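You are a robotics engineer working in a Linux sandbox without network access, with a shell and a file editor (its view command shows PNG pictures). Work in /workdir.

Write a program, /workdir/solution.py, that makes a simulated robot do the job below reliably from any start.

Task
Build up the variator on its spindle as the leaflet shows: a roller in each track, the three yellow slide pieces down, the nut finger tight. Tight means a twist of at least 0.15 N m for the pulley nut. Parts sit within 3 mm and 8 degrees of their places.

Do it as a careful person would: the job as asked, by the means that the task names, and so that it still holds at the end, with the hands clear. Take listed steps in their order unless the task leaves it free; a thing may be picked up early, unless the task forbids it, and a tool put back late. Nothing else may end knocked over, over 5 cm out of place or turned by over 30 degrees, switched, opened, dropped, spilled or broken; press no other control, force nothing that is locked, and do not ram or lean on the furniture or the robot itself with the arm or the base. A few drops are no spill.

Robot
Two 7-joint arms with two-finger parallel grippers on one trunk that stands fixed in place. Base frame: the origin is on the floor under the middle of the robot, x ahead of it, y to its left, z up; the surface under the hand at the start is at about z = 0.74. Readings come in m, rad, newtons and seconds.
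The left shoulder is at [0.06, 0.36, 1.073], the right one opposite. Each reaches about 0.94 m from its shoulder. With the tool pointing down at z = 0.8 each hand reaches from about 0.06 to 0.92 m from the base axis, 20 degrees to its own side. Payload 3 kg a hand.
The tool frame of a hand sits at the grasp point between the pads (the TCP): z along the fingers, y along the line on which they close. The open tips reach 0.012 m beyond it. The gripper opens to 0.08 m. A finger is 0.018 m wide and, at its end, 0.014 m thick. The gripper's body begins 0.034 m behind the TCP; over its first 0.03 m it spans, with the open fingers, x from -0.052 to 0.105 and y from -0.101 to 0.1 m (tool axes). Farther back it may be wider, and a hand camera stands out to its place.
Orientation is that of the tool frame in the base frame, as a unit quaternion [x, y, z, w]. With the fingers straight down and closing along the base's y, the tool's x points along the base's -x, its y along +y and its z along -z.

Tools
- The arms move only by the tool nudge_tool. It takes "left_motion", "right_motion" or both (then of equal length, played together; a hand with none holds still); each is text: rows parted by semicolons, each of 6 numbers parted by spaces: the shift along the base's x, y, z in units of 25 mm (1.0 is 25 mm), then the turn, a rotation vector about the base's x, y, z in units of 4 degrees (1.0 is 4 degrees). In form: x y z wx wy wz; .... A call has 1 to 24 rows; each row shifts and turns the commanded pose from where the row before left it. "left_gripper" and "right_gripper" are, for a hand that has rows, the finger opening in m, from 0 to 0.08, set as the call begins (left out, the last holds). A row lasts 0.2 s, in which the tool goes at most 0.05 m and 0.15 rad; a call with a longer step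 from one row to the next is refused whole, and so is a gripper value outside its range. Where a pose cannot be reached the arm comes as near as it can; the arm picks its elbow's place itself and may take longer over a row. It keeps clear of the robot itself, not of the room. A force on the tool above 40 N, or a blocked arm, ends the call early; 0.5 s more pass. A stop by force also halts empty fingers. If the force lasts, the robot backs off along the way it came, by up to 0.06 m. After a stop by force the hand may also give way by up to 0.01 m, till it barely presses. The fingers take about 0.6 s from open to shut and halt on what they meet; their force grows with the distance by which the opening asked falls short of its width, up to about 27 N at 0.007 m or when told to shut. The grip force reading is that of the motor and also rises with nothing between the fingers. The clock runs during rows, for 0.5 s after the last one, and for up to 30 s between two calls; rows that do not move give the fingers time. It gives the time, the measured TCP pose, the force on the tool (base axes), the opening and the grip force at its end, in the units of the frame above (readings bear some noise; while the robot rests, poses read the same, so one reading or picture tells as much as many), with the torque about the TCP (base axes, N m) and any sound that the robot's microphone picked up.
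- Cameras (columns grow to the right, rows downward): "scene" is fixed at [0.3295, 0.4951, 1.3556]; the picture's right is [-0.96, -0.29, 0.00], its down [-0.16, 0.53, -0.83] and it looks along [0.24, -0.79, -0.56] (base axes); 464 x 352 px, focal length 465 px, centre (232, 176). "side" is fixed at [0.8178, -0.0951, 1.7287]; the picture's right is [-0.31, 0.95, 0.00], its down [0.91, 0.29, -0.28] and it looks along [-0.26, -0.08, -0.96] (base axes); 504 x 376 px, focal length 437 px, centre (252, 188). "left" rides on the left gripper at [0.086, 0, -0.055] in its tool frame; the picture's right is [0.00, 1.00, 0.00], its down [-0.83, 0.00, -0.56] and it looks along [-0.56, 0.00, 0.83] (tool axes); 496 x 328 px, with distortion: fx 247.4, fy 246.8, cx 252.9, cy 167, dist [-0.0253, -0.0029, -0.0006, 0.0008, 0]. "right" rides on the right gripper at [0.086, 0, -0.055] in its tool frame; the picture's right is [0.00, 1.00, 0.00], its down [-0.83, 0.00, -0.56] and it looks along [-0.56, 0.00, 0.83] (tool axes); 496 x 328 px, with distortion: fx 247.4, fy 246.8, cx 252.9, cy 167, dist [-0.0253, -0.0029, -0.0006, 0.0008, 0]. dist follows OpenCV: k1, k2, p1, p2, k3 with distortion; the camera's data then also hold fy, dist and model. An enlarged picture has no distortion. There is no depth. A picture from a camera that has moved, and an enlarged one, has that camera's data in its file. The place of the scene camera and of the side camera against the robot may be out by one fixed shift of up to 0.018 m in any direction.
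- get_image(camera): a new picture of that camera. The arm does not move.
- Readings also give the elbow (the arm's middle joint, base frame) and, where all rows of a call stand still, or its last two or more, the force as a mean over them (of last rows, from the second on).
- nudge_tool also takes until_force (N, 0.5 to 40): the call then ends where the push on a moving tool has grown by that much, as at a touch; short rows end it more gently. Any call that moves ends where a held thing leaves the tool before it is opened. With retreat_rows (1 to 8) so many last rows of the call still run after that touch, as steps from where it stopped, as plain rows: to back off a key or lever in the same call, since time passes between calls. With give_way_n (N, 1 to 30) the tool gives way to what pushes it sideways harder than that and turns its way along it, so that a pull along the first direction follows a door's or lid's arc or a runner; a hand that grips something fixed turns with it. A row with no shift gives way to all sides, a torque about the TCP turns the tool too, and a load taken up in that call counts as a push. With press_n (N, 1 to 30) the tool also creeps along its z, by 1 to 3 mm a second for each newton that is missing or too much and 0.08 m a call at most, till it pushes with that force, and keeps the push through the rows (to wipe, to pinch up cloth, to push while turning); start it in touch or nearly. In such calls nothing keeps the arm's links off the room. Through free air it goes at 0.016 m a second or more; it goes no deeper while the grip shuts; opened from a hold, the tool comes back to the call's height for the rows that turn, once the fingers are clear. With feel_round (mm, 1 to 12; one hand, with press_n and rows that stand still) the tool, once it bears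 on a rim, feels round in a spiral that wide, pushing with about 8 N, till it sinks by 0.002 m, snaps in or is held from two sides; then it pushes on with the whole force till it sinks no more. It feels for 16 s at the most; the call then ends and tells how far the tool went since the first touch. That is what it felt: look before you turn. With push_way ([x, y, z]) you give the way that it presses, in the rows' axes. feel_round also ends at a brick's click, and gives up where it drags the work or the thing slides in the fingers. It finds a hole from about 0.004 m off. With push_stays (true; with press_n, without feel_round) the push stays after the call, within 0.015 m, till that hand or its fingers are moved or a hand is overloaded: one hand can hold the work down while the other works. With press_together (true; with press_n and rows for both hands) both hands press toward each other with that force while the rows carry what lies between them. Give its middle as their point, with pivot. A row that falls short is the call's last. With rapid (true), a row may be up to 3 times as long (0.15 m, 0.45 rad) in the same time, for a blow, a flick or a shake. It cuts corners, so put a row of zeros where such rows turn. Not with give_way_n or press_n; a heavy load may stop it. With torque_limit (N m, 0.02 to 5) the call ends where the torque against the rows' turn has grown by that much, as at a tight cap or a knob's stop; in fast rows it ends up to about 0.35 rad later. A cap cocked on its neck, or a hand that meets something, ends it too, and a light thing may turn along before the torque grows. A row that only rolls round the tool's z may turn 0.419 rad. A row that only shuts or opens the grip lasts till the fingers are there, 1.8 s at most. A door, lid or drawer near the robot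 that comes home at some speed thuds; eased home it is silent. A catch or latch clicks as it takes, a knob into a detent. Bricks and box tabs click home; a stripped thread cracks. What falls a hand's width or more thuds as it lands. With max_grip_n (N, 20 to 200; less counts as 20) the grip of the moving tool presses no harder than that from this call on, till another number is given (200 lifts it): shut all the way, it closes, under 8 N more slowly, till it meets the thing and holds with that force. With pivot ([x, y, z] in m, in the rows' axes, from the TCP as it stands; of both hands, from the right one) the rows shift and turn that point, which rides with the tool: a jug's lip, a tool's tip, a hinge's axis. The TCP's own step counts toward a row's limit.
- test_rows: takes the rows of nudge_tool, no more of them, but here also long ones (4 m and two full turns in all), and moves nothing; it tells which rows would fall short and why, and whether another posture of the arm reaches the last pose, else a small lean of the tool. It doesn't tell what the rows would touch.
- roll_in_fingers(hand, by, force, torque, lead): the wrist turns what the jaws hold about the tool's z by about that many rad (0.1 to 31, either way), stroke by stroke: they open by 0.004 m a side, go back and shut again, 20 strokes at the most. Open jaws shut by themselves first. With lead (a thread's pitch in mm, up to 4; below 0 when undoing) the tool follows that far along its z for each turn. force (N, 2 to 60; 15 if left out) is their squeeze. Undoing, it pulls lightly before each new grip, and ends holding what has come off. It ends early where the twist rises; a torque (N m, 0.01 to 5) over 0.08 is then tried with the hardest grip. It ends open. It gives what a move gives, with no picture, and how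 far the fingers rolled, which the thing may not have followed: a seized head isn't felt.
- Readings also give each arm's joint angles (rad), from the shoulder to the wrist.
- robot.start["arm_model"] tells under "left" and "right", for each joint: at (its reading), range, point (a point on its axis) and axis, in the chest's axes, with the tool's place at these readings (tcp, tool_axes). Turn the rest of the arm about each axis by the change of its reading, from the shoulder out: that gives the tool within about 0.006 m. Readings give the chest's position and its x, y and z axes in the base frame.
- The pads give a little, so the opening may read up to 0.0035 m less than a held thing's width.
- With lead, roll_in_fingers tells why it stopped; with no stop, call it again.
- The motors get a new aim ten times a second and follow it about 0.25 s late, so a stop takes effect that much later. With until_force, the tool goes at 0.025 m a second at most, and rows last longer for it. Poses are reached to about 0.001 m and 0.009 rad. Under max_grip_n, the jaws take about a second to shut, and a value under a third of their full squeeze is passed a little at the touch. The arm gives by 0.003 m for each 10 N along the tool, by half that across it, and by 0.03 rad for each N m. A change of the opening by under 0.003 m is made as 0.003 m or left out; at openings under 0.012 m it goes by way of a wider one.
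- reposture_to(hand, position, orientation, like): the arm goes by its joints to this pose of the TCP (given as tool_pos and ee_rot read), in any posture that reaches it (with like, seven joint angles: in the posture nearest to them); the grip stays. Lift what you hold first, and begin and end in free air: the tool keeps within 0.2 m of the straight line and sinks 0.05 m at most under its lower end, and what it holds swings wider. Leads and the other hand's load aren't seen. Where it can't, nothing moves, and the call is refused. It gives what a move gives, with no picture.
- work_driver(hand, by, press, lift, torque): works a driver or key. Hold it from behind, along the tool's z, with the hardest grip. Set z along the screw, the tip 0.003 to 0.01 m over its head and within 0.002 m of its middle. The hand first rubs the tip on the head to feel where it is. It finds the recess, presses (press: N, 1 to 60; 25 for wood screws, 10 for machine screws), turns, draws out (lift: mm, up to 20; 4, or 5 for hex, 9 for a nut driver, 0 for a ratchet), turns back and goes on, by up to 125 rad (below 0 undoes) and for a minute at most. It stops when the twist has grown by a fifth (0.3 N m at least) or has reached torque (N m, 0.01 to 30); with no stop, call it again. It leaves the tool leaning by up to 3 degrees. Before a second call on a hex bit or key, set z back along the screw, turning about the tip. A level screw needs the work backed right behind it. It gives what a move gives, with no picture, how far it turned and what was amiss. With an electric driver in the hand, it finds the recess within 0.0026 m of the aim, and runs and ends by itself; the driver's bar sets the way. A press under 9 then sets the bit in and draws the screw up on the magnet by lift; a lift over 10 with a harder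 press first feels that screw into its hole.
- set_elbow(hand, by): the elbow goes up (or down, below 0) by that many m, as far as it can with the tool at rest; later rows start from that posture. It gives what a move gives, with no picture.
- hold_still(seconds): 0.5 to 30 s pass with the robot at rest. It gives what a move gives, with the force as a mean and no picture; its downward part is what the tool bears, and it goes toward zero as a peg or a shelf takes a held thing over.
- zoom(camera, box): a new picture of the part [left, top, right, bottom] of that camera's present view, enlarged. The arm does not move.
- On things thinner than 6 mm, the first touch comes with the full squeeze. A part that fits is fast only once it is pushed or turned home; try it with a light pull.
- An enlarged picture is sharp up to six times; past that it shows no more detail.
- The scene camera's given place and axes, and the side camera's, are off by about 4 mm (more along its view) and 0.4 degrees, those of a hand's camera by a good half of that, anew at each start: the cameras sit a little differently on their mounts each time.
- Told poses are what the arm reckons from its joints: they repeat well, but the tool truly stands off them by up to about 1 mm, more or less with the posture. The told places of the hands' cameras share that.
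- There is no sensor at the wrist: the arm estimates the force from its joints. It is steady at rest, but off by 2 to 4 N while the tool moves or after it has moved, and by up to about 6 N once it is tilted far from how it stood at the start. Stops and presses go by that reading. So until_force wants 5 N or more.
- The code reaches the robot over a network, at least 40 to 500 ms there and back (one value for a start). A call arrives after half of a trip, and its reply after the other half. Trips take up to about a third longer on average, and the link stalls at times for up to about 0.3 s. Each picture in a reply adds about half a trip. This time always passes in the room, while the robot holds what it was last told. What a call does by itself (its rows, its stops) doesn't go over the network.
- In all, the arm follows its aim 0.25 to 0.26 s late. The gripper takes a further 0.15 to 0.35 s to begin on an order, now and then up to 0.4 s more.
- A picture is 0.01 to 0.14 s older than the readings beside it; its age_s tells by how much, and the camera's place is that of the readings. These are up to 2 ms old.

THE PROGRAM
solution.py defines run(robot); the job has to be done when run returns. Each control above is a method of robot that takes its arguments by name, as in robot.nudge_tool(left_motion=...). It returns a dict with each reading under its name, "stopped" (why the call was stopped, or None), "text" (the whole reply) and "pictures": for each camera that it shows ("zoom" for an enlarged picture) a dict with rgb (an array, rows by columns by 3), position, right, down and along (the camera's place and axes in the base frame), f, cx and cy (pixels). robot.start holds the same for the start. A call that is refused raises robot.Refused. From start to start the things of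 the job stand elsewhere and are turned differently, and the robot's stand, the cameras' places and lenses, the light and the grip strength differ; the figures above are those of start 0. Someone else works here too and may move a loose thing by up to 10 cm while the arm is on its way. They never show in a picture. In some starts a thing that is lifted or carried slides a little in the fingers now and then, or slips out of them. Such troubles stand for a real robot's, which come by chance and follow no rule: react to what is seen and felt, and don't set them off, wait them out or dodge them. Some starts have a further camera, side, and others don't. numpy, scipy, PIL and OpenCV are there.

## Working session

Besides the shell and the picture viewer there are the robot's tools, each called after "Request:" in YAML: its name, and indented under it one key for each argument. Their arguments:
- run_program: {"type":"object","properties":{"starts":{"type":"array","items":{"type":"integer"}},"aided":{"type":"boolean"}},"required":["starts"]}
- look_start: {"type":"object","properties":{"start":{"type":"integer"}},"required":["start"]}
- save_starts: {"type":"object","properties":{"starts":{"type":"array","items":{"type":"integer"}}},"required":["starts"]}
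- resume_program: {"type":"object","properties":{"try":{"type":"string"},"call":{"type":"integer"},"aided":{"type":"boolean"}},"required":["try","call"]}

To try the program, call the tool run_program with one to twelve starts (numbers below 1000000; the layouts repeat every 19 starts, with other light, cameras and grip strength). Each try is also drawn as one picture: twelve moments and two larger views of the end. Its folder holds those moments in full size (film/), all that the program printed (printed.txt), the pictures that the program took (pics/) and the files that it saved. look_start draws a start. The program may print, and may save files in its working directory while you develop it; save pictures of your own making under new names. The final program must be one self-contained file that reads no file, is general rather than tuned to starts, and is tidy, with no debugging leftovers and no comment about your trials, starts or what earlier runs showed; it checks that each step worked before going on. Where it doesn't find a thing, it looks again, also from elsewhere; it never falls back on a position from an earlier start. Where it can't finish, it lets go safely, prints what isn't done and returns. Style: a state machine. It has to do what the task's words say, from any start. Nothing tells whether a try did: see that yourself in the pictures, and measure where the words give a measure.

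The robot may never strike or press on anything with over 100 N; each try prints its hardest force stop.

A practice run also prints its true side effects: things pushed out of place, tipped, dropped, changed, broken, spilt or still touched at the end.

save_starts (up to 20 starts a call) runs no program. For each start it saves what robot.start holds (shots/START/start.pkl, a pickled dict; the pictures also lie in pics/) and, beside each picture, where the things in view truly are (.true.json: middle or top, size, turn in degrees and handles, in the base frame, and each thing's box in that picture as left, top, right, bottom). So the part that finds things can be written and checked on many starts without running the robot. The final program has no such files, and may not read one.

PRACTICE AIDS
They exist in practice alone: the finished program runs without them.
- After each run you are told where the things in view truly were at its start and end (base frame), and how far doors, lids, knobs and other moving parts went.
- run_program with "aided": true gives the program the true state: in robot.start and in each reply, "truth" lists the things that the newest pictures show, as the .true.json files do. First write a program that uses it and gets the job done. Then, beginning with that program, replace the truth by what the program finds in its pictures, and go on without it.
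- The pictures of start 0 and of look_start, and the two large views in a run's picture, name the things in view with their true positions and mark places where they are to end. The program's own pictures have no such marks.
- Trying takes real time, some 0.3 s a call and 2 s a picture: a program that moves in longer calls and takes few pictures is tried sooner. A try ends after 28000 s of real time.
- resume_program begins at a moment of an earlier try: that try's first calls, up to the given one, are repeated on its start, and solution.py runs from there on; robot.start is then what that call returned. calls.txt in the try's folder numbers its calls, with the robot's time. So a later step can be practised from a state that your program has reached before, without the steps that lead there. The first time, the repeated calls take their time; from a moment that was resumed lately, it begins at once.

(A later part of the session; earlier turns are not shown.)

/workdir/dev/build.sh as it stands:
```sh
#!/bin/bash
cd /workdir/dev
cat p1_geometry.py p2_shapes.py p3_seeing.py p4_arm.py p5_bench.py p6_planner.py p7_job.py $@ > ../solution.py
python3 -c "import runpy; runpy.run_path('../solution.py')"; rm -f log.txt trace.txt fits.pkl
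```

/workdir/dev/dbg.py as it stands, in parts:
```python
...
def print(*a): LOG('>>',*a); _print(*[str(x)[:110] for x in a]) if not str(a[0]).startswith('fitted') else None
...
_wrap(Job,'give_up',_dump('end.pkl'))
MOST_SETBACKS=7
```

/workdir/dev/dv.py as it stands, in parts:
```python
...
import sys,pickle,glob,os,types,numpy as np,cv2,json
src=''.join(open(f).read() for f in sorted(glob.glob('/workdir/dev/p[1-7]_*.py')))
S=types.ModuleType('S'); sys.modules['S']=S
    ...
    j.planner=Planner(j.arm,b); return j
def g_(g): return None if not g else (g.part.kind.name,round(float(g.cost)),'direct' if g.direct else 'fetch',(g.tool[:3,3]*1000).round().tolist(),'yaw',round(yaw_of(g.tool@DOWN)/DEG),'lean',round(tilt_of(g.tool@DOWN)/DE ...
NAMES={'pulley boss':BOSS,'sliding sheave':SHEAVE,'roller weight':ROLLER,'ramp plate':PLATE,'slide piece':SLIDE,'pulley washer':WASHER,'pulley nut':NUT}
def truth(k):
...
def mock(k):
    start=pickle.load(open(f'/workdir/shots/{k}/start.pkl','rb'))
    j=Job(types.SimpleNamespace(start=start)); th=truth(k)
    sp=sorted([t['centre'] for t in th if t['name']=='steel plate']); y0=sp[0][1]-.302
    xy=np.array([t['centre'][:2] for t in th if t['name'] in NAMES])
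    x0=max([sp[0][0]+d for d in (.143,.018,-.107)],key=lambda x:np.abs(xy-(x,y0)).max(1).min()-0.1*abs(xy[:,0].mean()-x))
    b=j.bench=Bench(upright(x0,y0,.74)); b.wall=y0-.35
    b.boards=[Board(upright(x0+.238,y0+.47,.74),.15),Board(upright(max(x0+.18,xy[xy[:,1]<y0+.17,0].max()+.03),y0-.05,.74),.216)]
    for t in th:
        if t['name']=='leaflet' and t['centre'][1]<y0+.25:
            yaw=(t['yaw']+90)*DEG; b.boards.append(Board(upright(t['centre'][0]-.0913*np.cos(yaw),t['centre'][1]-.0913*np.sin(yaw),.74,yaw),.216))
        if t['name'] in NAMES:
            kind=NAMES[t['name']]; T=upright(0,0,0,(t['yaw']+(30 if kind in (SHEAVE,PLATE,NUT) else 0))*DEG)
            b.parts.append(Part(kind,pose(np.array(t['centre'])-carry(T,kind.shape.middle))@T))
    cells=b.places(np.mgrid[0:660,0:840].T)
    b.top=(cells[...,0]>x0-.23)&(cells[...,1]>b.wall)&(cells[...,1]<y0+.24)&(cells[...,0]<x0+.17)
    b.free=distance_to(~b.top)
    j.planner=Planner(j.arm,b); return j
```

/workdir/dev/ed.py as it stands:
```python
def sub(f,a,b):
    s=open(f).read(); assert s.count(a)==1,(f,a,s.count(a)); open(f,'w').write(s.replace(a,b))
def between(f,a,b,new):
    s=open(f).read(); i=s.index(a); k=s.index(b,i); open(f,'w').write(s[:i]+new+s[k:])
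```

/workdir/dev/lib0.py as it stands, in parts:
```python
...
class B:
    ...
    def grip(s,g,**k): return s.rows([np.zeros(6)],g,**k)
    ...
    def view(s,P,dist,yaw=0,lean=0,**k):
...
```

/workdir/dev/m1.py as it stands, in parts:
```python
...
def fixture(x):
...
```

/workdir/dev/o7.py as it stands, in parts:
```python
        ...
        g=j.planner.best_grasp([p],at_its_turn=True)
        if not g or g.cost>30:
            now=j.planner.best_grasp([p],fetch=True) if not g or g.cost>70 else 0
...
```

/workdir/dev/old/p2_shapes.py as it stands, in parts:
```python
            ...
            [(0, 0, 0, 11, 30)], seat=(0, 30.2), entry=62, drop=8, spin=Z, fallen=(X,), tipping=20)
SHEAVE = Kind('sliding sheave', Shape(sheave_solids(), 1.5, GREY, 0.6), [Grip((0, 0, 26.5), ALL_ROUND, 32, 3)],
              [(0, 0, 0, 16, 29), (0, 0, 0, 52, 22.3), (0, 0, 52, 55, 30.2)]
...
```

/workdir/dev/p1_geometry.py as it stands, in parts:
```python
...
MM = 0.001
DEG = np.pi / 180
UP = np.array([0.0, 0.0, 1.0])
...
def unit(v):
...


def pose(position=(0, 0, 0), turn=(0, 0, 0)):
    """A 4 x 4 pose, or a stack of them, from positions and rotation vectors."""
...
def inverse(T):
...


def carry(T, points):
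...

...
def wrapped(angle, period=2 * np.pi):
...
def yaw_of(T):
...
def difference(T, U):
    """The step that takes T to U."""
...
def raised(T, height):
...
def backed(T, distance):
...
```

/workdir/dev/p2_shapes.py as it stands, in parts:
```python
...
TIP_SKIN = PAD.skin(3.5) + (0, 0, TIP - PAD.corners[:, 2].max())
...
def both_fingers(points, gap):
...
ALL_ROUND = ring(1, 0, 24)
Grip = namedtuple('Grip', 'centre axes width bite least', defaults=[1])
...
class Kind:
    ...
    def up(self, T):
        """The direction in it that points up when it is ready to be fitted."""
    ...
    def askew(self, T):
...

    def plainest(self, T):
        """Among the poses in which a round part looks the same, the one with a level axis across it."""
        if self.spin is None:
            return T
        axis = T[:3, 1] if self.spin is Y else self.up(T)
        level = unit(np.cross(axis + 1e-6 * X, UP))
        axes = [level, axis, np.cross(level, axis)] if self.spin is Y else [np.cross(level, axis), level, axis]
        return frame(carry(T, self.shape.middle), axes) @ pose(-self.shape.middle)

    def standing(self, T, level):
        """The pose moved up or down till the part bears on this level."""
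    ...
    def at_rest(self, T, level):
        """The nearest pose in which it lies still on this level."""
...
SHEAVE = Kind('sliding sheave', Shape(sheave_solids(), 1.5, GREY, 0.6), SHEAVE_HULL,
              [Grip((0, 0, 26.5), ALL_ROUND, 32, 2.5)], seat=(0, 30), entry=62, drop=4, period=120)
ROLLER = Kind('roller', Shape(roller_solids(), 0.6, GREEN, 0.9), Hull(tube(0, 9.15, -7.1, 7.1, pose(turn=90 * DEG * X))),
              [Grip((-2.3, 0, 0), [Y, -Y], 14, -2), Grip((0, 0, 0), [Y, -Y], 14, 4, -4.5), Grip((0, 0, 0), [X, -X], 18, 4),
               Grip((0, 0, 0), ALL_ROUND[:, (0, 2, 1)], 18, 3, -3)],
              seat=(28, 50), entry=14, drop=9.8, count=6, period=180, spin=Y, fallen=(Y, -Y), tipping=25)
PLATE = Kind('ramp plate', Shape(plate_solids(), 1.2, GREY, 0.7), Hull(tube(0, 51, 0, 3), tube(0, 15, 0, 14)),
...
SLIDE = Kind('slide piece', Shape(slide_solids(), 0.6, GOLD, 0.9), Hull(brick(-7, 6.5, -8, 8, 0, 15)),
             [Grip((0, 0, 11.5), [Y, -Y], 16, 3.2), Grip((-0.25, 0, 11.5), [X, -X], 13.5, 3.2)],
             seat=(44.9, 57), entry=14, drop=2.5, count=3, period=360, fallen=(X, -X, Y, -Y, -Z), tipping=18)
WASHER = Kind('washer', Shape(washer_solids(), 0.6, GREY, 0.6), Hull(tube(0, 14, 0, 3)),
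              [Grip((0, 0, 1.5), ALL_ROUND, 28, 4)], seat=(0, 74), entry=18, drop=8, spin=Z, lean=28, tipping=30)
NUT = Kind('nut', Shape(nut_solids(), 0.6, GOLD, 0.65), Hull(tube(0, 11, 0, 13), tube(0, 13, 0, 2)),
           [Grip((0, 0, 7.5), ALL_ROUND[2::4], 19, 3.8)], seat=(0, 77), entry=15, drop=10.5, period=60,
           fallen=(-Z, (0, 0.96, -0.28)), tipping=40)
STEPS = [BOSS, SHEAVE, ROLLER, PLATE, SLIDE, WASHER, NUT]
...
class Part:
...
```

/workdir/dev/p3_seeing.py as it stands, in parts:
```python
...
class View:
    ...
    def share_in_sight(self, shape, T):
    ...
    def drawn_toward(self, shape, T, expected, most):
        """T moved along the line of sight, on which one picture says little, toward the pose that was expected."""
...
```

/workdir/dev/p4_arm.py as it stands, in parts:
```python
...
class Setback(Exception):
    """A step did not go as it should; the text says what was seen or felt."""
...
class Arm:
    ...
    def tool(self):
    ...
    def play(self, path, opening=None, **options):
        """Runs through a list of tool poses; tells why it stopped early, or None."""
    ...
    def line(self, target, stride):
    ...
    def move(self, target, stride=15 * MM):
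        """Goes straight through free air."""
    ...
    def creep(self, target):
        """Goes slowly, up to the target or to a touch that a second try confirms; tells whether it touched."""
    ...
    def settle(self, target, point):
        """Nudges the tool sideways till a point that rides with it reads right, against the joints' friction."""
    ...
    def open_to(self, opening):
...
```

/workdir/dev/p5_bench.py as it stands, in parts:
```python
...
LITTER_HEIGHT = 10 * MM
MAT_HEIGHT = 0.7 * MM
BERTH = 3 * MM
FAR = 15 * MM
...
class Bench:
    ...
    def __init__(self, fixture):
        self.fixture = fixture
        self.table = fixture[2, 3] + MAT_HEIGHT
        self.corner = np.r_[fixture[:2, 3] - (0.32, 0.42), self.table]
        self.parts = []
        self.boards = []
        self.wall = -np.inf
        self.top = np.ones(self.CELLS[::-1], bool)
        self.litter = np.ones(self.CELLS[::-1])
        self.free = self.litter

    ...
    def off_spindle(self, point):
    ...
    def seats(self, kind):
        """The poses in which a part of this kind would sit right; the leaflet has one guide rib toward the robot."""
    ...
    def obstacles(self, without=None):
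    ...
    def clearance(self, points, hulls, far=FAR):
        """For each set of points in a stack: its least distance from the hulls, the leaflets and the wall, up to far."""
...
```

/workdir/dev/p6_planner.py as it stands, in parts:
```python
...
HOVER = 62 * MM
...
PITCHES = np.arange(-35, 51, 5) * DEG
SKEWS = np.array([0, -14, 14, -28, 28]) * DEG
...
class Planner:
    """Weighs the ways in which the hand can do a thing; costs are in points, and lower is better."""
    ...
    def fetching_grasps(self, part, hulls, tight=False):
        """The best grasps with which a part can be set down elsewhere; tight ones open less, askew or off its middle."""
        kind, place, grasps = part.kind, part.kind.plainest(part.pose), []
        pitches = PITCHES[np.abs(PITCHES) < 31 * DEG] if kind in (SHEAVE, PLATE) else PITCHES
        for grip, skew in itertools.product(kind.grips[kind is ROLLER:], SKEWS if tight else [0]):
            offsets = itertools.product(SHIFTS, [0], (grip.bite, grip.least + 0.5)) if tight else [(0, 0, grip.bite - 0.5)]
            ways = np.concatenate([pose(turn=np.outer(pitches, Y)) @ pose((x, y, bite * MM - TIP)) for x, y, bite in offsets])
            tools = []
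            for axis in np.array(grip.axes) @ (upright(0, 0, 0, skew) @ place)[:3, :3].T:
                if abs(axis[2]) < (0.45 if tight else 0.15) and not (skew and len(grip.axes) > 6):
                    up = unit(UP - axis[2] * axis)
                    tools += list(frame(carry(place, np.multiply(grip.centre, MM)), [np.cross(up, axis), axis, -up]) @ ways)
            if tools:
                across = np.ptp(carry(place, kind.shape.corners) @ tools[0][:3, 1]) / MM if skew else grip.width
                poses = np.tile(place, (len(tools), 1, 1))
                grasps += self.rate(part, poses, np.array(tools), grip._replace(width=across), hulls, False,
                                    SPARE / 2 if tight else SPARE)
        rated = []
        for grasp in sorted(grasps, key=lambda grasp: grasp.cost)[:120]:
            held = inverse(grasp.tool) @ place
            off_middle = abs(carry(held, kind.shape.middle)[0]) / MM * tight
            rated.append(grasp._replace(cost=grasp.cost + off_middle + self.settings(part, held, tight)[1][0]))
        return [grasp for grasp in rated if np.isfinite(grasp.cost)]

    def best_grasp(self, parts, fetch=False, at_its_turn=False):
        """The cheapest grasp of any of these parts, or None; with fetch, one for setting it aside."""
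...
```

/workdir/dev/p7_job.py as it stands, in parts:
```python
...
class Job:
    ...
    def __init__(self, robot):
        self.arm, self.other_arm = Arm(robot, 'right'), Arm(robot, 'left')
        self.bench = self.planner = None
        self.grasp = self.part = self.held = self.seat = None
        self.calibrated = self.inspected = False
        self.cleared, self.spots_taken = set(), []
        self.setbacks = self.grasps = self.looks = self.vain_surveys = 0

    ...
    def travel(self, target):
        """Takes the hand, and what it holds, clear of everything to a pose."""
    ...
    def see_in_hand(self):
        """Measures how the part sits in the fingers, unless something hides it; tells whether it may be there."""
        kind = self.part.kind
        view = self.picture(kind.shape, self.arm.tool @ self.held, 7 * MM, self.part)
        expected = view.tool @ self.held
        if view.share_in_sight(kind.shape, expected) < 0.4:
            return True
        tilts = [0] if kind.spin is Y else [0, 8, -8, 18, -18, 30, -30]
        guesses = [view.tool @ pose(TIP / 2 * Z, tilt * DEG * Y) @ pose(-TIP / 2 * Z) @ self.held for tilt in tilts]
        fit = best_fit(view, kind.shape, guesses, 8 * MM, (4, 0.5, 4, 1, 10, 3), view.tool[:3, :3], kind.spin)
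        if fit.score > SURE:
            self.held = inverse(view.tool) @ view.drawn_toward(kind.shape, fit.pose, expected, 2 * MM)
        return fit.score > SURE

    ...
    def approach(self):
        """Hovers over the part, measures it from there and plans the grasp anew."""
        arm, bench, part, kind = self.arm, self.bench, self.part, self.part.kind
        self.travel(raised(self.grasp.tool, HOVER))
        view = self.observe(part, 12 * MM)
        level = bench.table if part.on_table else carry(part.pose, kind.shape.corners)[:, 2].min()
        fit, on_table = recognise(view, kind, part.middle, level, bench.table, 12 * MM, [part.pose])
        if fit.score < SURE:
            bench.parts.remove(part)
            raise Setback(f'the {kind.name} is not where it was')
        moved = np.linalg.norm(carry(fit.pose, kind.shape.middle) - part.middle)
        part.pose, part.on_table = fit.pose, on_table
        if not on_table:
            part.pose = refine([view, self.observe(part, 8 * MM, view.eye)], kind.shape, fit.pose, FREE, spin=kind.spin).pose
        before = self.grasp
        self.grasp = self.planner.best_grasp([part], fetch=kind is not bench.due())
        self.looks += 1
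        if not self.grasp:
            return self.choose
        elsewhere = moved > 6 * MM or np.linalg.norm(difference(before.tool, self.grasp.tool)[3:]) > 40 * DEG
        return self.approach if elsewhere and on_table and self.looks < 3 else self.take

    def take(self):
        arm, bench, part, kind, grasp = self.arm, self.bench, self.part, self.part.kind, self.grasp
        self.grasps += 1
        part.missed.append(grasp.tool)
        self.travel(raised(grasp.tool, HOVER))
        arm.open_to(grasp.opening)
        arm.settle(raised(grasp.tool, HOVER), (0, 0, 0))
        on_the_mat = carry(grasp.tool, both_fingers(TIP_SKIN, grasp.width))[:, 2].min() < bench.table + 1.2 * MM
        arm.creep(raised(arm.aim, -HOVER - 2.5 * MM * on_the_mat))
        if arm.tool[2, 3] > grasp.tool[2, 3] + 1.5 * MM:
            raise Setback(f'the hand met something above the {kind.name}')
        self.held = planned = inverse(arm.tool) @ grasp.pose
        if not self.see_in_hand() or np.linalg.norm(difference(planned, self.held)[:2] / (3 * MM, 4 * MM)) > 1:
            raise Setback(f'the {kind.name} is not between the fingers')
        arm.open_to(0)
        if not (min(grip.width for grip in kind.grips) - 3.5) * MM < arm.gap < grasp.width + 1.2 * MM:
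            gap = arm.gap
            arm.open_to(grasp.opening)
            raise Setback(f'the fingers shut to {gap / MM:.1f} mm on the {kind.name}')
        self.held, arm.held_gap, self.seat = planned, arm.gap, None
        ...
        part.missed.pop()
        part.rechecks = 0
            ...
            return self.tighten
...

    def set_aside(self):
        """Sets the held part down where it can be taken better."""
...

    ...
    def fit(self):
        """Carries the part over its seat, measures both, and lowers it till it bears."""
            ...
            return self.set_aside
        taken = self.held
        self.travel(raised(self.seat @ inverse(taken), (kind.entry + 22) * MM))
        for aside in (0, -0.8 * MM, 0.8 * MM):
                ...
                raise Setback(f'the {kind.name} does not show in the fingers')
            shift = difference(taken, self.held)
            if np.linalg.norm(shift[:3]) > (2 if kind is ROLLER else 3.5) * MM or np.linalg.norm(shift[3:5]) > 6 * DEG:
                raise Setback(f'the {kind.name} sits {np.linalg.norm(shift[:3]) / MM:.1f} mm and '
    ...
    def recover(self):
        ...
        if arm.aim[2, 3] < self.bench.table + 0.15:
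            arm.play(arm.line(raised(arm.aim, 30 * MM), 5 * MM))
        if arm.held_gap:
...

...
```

```bash
cd /workdir/dev; python3 - <<'EOF'
import sys; sys.path.insert(0,'.')
from ed import *
sub('dv.py',"            b.parts.append(Part(kind,pose(np.array(t['centre'])-carry(T,kind.shape.middle))@T))","            b.parts.append(Part(kind,kind.standing(pose(np.array(t['centre'])-carry(T,kind.shape.middle))@T,b.table)))")
sub('dv.py',"glob.glob('/workdir/dev/p[1-7]_*.py')","glob.glob('/workdir/dev/'+os.environ.get('OLD','')+'p[1-7]_*.py')")
sub('o7.py',"g.cost>30","g.cost>62")
EOF
python3 o7.py > /tmp/new.txt & OLD=old/ python3 o7.py > /tmp/old.txt; wait; cut -d']' -f2 /tmp/old.txt | nl -v0; cut -d']' -f2 /tmp/new.txt | nl -v0
```

```text
     0	 roller(832,16,r858,s283):None/116 washer(771,-163,r737,s140):64
     1	 
     2	 
     3	 
     4	 roller(609,-238,r562,s89):76/60 slide (686,-250,r635,s157):None/62
     5	 roller(776,-126,r753,s155):None/77
     6	 
     7	 slide (665,-278,r611,s82):62
     8	 slide (802,-236,r752,s176):66
     9	 roller(387,-199,r364,s97):None/47 roller(679,-217,r635,s199):None/73 washer(574,-222,r532,s98):62
    10	 ramp p(365,-452,r319,s292):64 slide (624,-199,r586,s142):79/69 slide (545,-228,r503,s75):91/66
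    11	 slide (493,-303,r437,s92):None/47 nut(725,-326,r666,s148):72/47
    12	 
    13	 
    14	 
    15	 slide (374,-296,r320,s110):None/50
    16	 
    17	 roller(585,-262,r534,s77):67 slide (489,-231,r448,s105):None/46
    18	 
     0	 roller(832,16,r858,s283):None/99 washer(771,-163,r737,s140):None/70 nut(549,-223,r508,s92):69
     1	 
     2	 
     3	 
     4	 roller(609,-238,r562,s89):75/63 slide (686,-250,r635,s157):None/62
     5	 roller(776,-126,r753,s155):None/76 washer(764,-193,r723,s131):None/48
     6	 
     7	 
     8	 slide (802,-236,r752,s176):70/63 washer(731,-235,r682,s110):72/48
     9	 roller(387,-199,r364,s97):None/47 roller(679,-217,r635,s199):None/74 washer(574,-222,r532,s98):None/47
    10	 slide (624,-199,r586,s142):97/68 slide (545,-228,r503,s75):76/73
    11	 slide (493,-303,r437,s92):None/47 nut(725,-326,r666,s148):None/47
    12	 
    13	 washer(583,-229,r539,s109):76/47
    14	 slide (669,-229,r623,s136):75/56
    15	 slide (374,-296,r320,s110):None/50
    16	 
    17	 slide (489,-231,r448,s105):None/46
    18	 
```

```bash
cd /workdir/dev; cat > c1.py <<'EOF'
from dv import *
import time
seed=int(sys.argv[1]); rng=np.random.default_rng(seed)
res=[]
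for k in (1,6,2,7,3):
    j=mock(k); b=j.bench; left=Planner(j.other_arm,b)
    for n in range(int(sys.argv[2])):
        kind=[ROLLER,ROLLER,ROLLER,SLIDE,NUT,WASHER][n%6]
        b.parts=[]
        for kk in STEPS[:STEPS.index(kind)]:
            for s in (b.seats(kk) if kk.count>1 else b.seats(kk)[:1]): b.parts.append(Part(kk,s,seated=True))
        while True:
            r,a=rng.uniform(.057,.082),rng.uniform(0,2*np.pi)
            T=pose(turn=Rotation.random(random_state=rng).as_rotvec())
            T=kind.at_rest(T,b.table); T=pose(np.r_[b.fixture[:2,3]+r*np.array([np.cos(a),np.sin(a)])-carry(T,kind.shape.middle)[:2],0])@T
            if b.clearance(carry(T,kind.skin)[None],b.obstacles())[0]>0: break
        p=Part(kind,T); b.parts.append(p); t=time.time()
        g=j.planner.best_grasp([p]); t=time.time()-t
        gl=None if g else left.best_grasp([p],fetch=True)
        res.append((bool(g),bool(gl)))
        if not g: print(f"x0 {b.fixture[0,3]*1000:.0f} {kind.name[:6]} r{r*1000:.0f} a{a/DEG:.0f} askew{kind.askew(T)/DEG:.0f} yaw-rad {wrapped(yaw_of(T)-a,np.pi)/DEG:.0f} left {g_(gl)} t{t:.0f}",flush=True)
print(np.mean(res,0),len(res))
EOF
export OMP_NUM_THREADS=1 OPENBLAS_NUM_THREADS=1; time (python3 c1.py 1 12 > /tmp/a.txt & python3 c1.py 2 12 > /tmp/b.txt; wait); cat /tmp/a.txt /tmp/b.txt | sed "s/'fetch', //"
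```

```text
x0 433 washer r70 a165 askew0 yaw-rad -44 left None t1
x0 483 roller r66 a172 askew90 yaw-rad 3 left None t1
x0 533 nut r80 a241 askew106 yaw-rad 74 left None t0
x0 583 slide  r81 a249 askew90 yaw-rad 3 left None t0
[0.9 0. ] 60
x0 433 slide  r78 a179 askew90 yaw-rad 17 left None t1
x0 433 washer r68 a176 askew0 yaw-rad 5 left None t1
x0 483 slide  r64 a4 askew90 yaw-rad 58 left None t0
x0 483 nut r72 a157 askew0 yaw-rad 60 left None t1
x0 533 slide  r58 a188 askew90 yaw-rad 1 left None t0
x0 583 nut r76 a195 askew180 yaw-rad 61 left ('nut', 121, [506.0, -304.0, 757.0], 'yaw', 172, 'lean', 20) t1
x0 633 slide  r80 a239 askew90 yaw-rad -72 left None t0
[0.9 0. ] 60
real	1m5.139s
user	2m0.595s
sys	0m2.814s
```

```bash
cd /workdir/dev; python3 - <<'EOF'
from dv import *
import collections
z=collections.defaultdict(list)
for k in range(19):
    for t in truth(k):
        if t['name'] in NAMES: z[t['name']].append((t['centre'][2],tuple(t.get('size',()))[-1:]))
for n,v in z.items(): print(n,collections.Counter(v).most_common(5))
EOF
grep -h "approach take" ../runs/02[67]*/log.txt | grep False | sed 's/  */ /g' | cut -c1-110 | head -30; grep -h calibrated ../runs/02[4-7]*/log.txt | sed 's/  */ /g'
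```

```text
pulley boss [((0.755, (0.03,)), 18), ((0.757, (0.03,)), 1)]
sliding sheave [((0.76, (0.04,)), 19)]
roller weight [((0.749, (0.018,)), 114)]
ramp plate [((0.754, (0.014,)), 6), ((0.747, (0.014,)), 6), ((0.753, (0.014,)), 3), ((0.757, (0.014,)), 2), ((0.756, (0.014,)), 1)]
slide piece [((0.748, (0.015,)), 57)]
pulley washer [((0.741, (0.003,)), 13), ((0.747, (0.003,)), 2), ((0.748, (0.003,)), 2), ((0.749, (0.003,)), 1), ((0.751, (0.003,)), 1)]
pulley nut [((0.747, (0.013,)), 19)]
 394 56 approach take [ 512. -414. 746. 6.2 -2.2 42.1] False ('ramp plate', 5, 'direct', [512.0, -416.0, 764.0
 517 66 approach take [ 770.7 -163.6 747.6 -9.7 21.8 -2.3] False ('washer', 65, 'fetch', [771.0, -162.0, 758.0
 301 45 approach take [ 562.5 -145.1 746.5 -0. -0. 30.2] False ('roller', 12, 'direct', [557.0, -148.0, 762.0]
 459 59 approach take [ 551. -406.6 750.3 -0.6 0.1 28. ] False ('ramp plate', 1, 'direct', [551.0, -406.0, 769
 693 76 approach take [ 854.5 -321.2 741.1 0.4 -0.5 48. ] False ('nut', 3, 'direct', [854.0, -321.0, 757.0], '
 162 32 approach take [ 423.2 -185.1 748.8 0.1 -0.3 21.4] False ('roller', 2, 'direct', [421.0, -186.0, 765.0]
 206 35 approach take [ 365.7 -214.1 748.9 0.1 0.5 152.2] False ('roller', 3, 'direct', [364.0, -213.0, 765.0]
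 292 40 approach take [ 409.5 -229.1 748.9 0.5 0.7 129. ] False ('roller', 4, 'direct', [408.0, -227.0, 765.0]
 371 46 approach take [ 366.1 -279. 749.2 -0.9 -0.8 59.3] False ('roller', 6, 'direct', [366.0, -278.0, 765.0]
 184 75 approach take [ 709.2 -395. 739.9 -0.3 -0.1 68.9] False ('sliding sheave', 1, 'direct', [709.0, -395.0
 335 156 approach take [ 695.3 -354.3 740.6 0.1 -0.1 112.5] False ('sliding sheave', 0, 'direct', [695.0, -354
 631 207 approach take [ 562.7 -327.7 748.7 -1.7 7.8 64.4] False ('ramp plate', 50, 'fetch', [564.0, -327.0, 7
 118 23 approach take [ 608.7 -237.2 748.8 -0.1 -0.4 147.9] False ('roller', 59, 'fetch', [609.0, -237.0, 758.
 150 25 approach take [ 442.5 -242.4 750.2 -0. 0. 142.1] False ('roller', 47, 'fetch', [442.0, -242.0, 759.0],
 186 28 approach take [ 538.4 -445.1 739.6 0. 0.1 0. ] False ('sliding sheave', 1, 'direct', [538.0, -445.0, 7
 278 54 approach take [ 412.1 -204.6 750.1 0.1 1. 172.8] False ('roller', 3, 'direct', [414.0, -205.0, 766.0],
 320 57 approach take [ 452.8 -154.7 748.9 -0.3 -1.3 150.3] False ('roller', 4, 'direct', [455.0, -156.0, 765.
 398 64 approach take [ 344.1 -354.6 747.9 -0. -0. -4.6] False ('roller', 5, 'direct', [349.0, -355.0, 763.0],
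 477 69 approach take [ 349.2 -308. 748.7 -0.2 -0.1 29.9] False ('roller', 6, 'direct', [354.0, -305.0, 764.0]
 180 53 approach take [ 321. -144.7 749.1 -0.1 -0. 4.4] False ('roller', 3, 'direct', [323.0, -144.0, 765.0], 
 90 26 approach take [ 702.9 -257.7 748.2 -32. 1.4 -0.4] False ('washer', 72, 'fetch', [703.0, -257.0, 758.0],
 213 41 approach take [ 472.8 -120. 749.1 -1.7 -1.5 82. ] False ('roller', 4, 'direct', [473.0, -118.0, 765.0]
 276 47 approach take [ 481.6 -174.7 748.9 -1.5 -1.2 69.9] False ('roller', 7, 'direct', [483.0, -170.0, 764.0
 413 64 approach take [ 473.6 -480.3 750.6 8. -8.2 92.7] False ('ramp plate', 5, 'direct', [474.0, -484.0, 769
 34 3 calibrated [-2.2 1.8 0.5 -0. 0.2 -0. ] [ 632.7 -184.4 739.7 0. 0. 0.1] [13.3 20.9]
 32 3 calibrated [-1. -0.6 -0.9 -0.1 -0. 0.2] [ 683.3 -234.8 739.4 0. 0. -0. ] [15.7 18.6]
 33 4 calibrated [-1.9 1.7 0.5 -0. 0.1 0. ] [ 632.7 -184.7 739.6 0. 0. 0. ] [13.3 20.9]
 32 4 calibrated [-0.8 -0.5 -0.8 -0.1 -0.1 0.2] [ 683.3 -234.9 739.2 0. 0. -0. ] [15.7 18.7]
 34 3 calibrated [-2.1 1.8 0.7 -0. 0.2 0. ] [ 632.7 -184.5 740. 0. 0. 0. ] [13.2 20.9]
 30 3 calibrated [-0.9 -0.4 -0.9 -0.1 -0. 0.2] [ 683.3 -234.8 739.7 0. 0. 0. ] [15.7 18.7]
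 39 3 calibrated [ 2.6 -1.8 0.8 -0. -0.1 0.2] [ 533.3 -234.9 740.1 0. 0. 0.1] [15. 20.9]
 34 3 calibrated [-4. -0.8 -0.2 0.1 -0.2 0.1] [ 632.8 -234.6 740.7 0. 0. 0.2] [12.7 22.3]
 40 3 calibrated [ 2.3 1.6 -1. -0.1 0.1 -0.2] [ 532.5 -284.6 740. 0. 0. 0.2] [16.1 17.6]
 36 3 calibrated [ 1.8 -1. -2.4 0. -0.2 0. ] [ 633.3 -184.8 740.1 0. 0. 0. ] [18.1 14.4]
 30 3 calibrated [-1.5 1.7 2.1 0.3 0. 0.1] [ 483.7 -284.7 740.5 0. 0. 0.1] [25.5 6.6]
 30 3 calibrated [-0.9 1.4 2.8 -0.1 0. 0.2] [ 582.6 -285.6 739.7 0. 0. -0.1] [18.8 16.5]
```

```bash
cd /workdir/dev; cat > /tmp/e.py <<'EOF'
import sys; sys.path.insert(0,'.')
from ed import *
sub('p5_bench.py','MAT_HEIGHT = 0.7 * MM\n','')
sub('p5_bench.py','fixture[2, 3] + MAT_HEIGHT','fixture[2, 3]')
f='p2_shapes.py'
sub(f,"[Grip((0, 0, 11.5), [Y, -Y], 16, 3.2), Grip((-0.25, 0, 11.5), [X, -X], 13.5, 3.2)],","[Grip((0, 0, 11.5), [Y, -Y], 16, 3.5), Grip((-0.25, 0, 11.5), [X, -X], 13.5, 3.5), Grip((0, 0, 7.5), [Z, -Z], 15, 4)],")
sub(f,"[Grip((0, 0, 7.5), ALL_ROUND[2::4], 19, 3.8)], seat","[Grip((0, 0, 7.5), ALL_ROUND[2::4], 19, 3.5), Grip((0, 0, 1), ALL_ROUND, 26, 4, 2)],\n           seat")
sub(f,"ALL_ROUND, 32, 2.5)","ALL_ROUND, 32, 3)")
sub(f,"drop=9.8","drop=9.5")
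sub(f,"ALL_ROUND, 28, 4)","ALL_ROUND, 28, 4, 0.5)")
sub(f,'''    def plainest(self, T):''','''    def carrying_grips(self, T):
        """The grips by which it may just be carried, lying as it does."""
        return self.grips[self.spin is Y or self.period == 60 and self.askew(T) > 40 * DEG:]

    def plainest(self, T):''')
f='p6_planner.py'
sub(f,"kind.grips[kind is ROLLER:], SKEWS","grips, SKEWS")
sub(f,"        pitches = PITCHES[np.abs","        grips = kind.grips[1:] if kind is ROLLER or kind is NUT and kind.askew(place) > 40 * DEG else kind.grips\n        pitches = PITCHES[np.abs")
between('p2_shapes.py','    def carrying_grips','    def plainest','')
f='p7_job.py'
sub(f,"self.grasp = self.part = self.held = self.seat = None","self.grasp = self.part = self.held = self.taken = self.seat = None")
between(f,"        expected = view.tool @ self.held\n","        tilts =","""        if view.share_in_sight(kind.shape, view.tool @ self.held) < 0.4:
            return True
""")
sub(f,"            self.held = inverse(view.tool) @ view.drawn_toward(kind.shape, fit.pose, expected, 2 * MM)",
"""            doubt = (7 if kind is ROLLER else 2) * MM
            self.held = inverse(view.tool) @ view.drawn_toward(kind.shape, fit.pose, view.tool @ self.taken, doubt)""")
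sub(f,"        self.travel(raised(self.grasp.tool, HOVER))\n        view = self.observe","        self.travel(self.grasp.hover)\n        view = self.observe")
between(f,"        self.travel(raised(grasp.tool, HOVER))\n        arm.open_to(grasp.opening)","    def set_aside",'''        self.travel(grasp.hover)
        arm.open_to(grasp.opening)
        arm.settle(grasp.hover, (0, 0, 0))
        way = unit(grasp.tool[:3, 3] - grasp.hover[:3, 3])
        on_the_mat = carry(grasp.tool, both_fingers(TIP_SKIN, grasp.width))[:, 2].min() < bench.table + 1.2 * MM
        arm.creep(pose(way * (HOVER + 3 * MM * (on_the_mat or kind is SHEAVE))) @ arm.aim)
        if (grasp.tool[:3, 3] - arm.tool[:3, 3]) @ way > 2 * MM:
            raise Setback(f'the hand met something above the {kind.name}')
        self.held = self.taken = inverse(arm.tool) @ grasp.pose
        if not self.see_in_hand() or np.linalg.norm(difference(self.taken, self.held)[:2] / (3 * MM, 4 * MM)) > 1:
            raise Setback(f'the {kind.name} is not between the fingers')
        arm.open_to(0)
        if not (min(grip.width for grip in kind.grips) - 3.5) * MM < arm.gap < grasp.width + 1.2 * MM:
            gap = arm.gap
            arm.open_to(grasp.opening)
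            raise Setback(f'the fingers shut to {gap / MM:.1f} mm on the {kind.name}')
        self.taken[1, 3] -= carry(self.taken, np.multiply(kind.grips[0].centre, MM))[1] * grasp.direct
        self.held, arm.held_gap, self.seat = self.taken, arm.gap, None
        part.missed.pop()
        part.rechecks = 0
        if kind is NUT and grasp.direct and bench.off_spindle(part.middle) < 3 * MM:
            return self.tighten
        return self.lift

    def lift(self):
        """Takes the part out from under the rim of the fixture, if it lies there, and up."""
        arm, bench, part, grasp = self.arm, self.bench, self.part, self.grasp
        under = 58 * MM - bench.off_spindle(carry(part.pose, part.kind.shape.corners)).min()
        if part.on_table and under > 0:
            arm.move(pose(unit((part.middle - bench.fixture[:3, 3]) * (1, 1, 0)) * under + 0.7 * MM * UP) @ arm.aim, 3 * MM)
        arm.move(pose((grasp.hover - grasp.tool)[:3, 3] / 2) @ arm.aim, 5 * MM)
        return self.fit if grasp.direct else self.set_aside

''')
sub(f,"        taken = self.held\n        self.travel(raised(self.seat @ inverse(taken),","        self.travel(raised(self.seat @ inverse(self.held),")
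sub(f,"shift = difference(taken, self.held)","shift = difference(self.taken, self.held)")
sub(f,"> (2 if kind is ROLLER else 3.5) * MM or","> (2.5 if kind is ROLLER else 3.5) * MM or")
sub(f,"arm.play(arm.line(raised(arm.aim, 30 * MM), 5 * MM))","arm.play(arm.line(backed(arm.aim, 30 * MM), 5 * MM))")
EOF
python3 /tmp/e.py; grep -n "raised(arm.aim, 30" p7_job.py; export OMP_NUM_THREADS=1 OPENBLAS_NUM_THREADS=1; sed -i 's/gl=None if g else left.best_grasp(\[p\],fetch=True)/gl=None/' c1.py; time (python3 c1.py 1 12 > /tmp/a.txt & python3 c1.py 2 12 > /tmp/b.txt; wait); cat /tmp/a.txt /tmp/b.txt | sed "s/'fetch', //"
```

```text
x0 433 washer r70 a165 askew0 yaw-rad -44 left None t1
x0 483 roller r66 a172 askew90 yaw-rad 3 left None t1
[1. 0.] 60
x0 433 washer r68 a176 askew0 yaw-rad 5 left None t1
x0 483 nut r72 a157 askew0 yaw-rad 60 left None t2
[1. 0.] 60
real	0m58.115s
user	1m51.077s
sys	0m2.991s
```

```bash
cd /workdir/dev; sed -i 's/^MOST_SETBACKS=7/MOST_SETBACKS=12/' dbg.py; ./build.sh dbg.py
```

```text
(no output)
```

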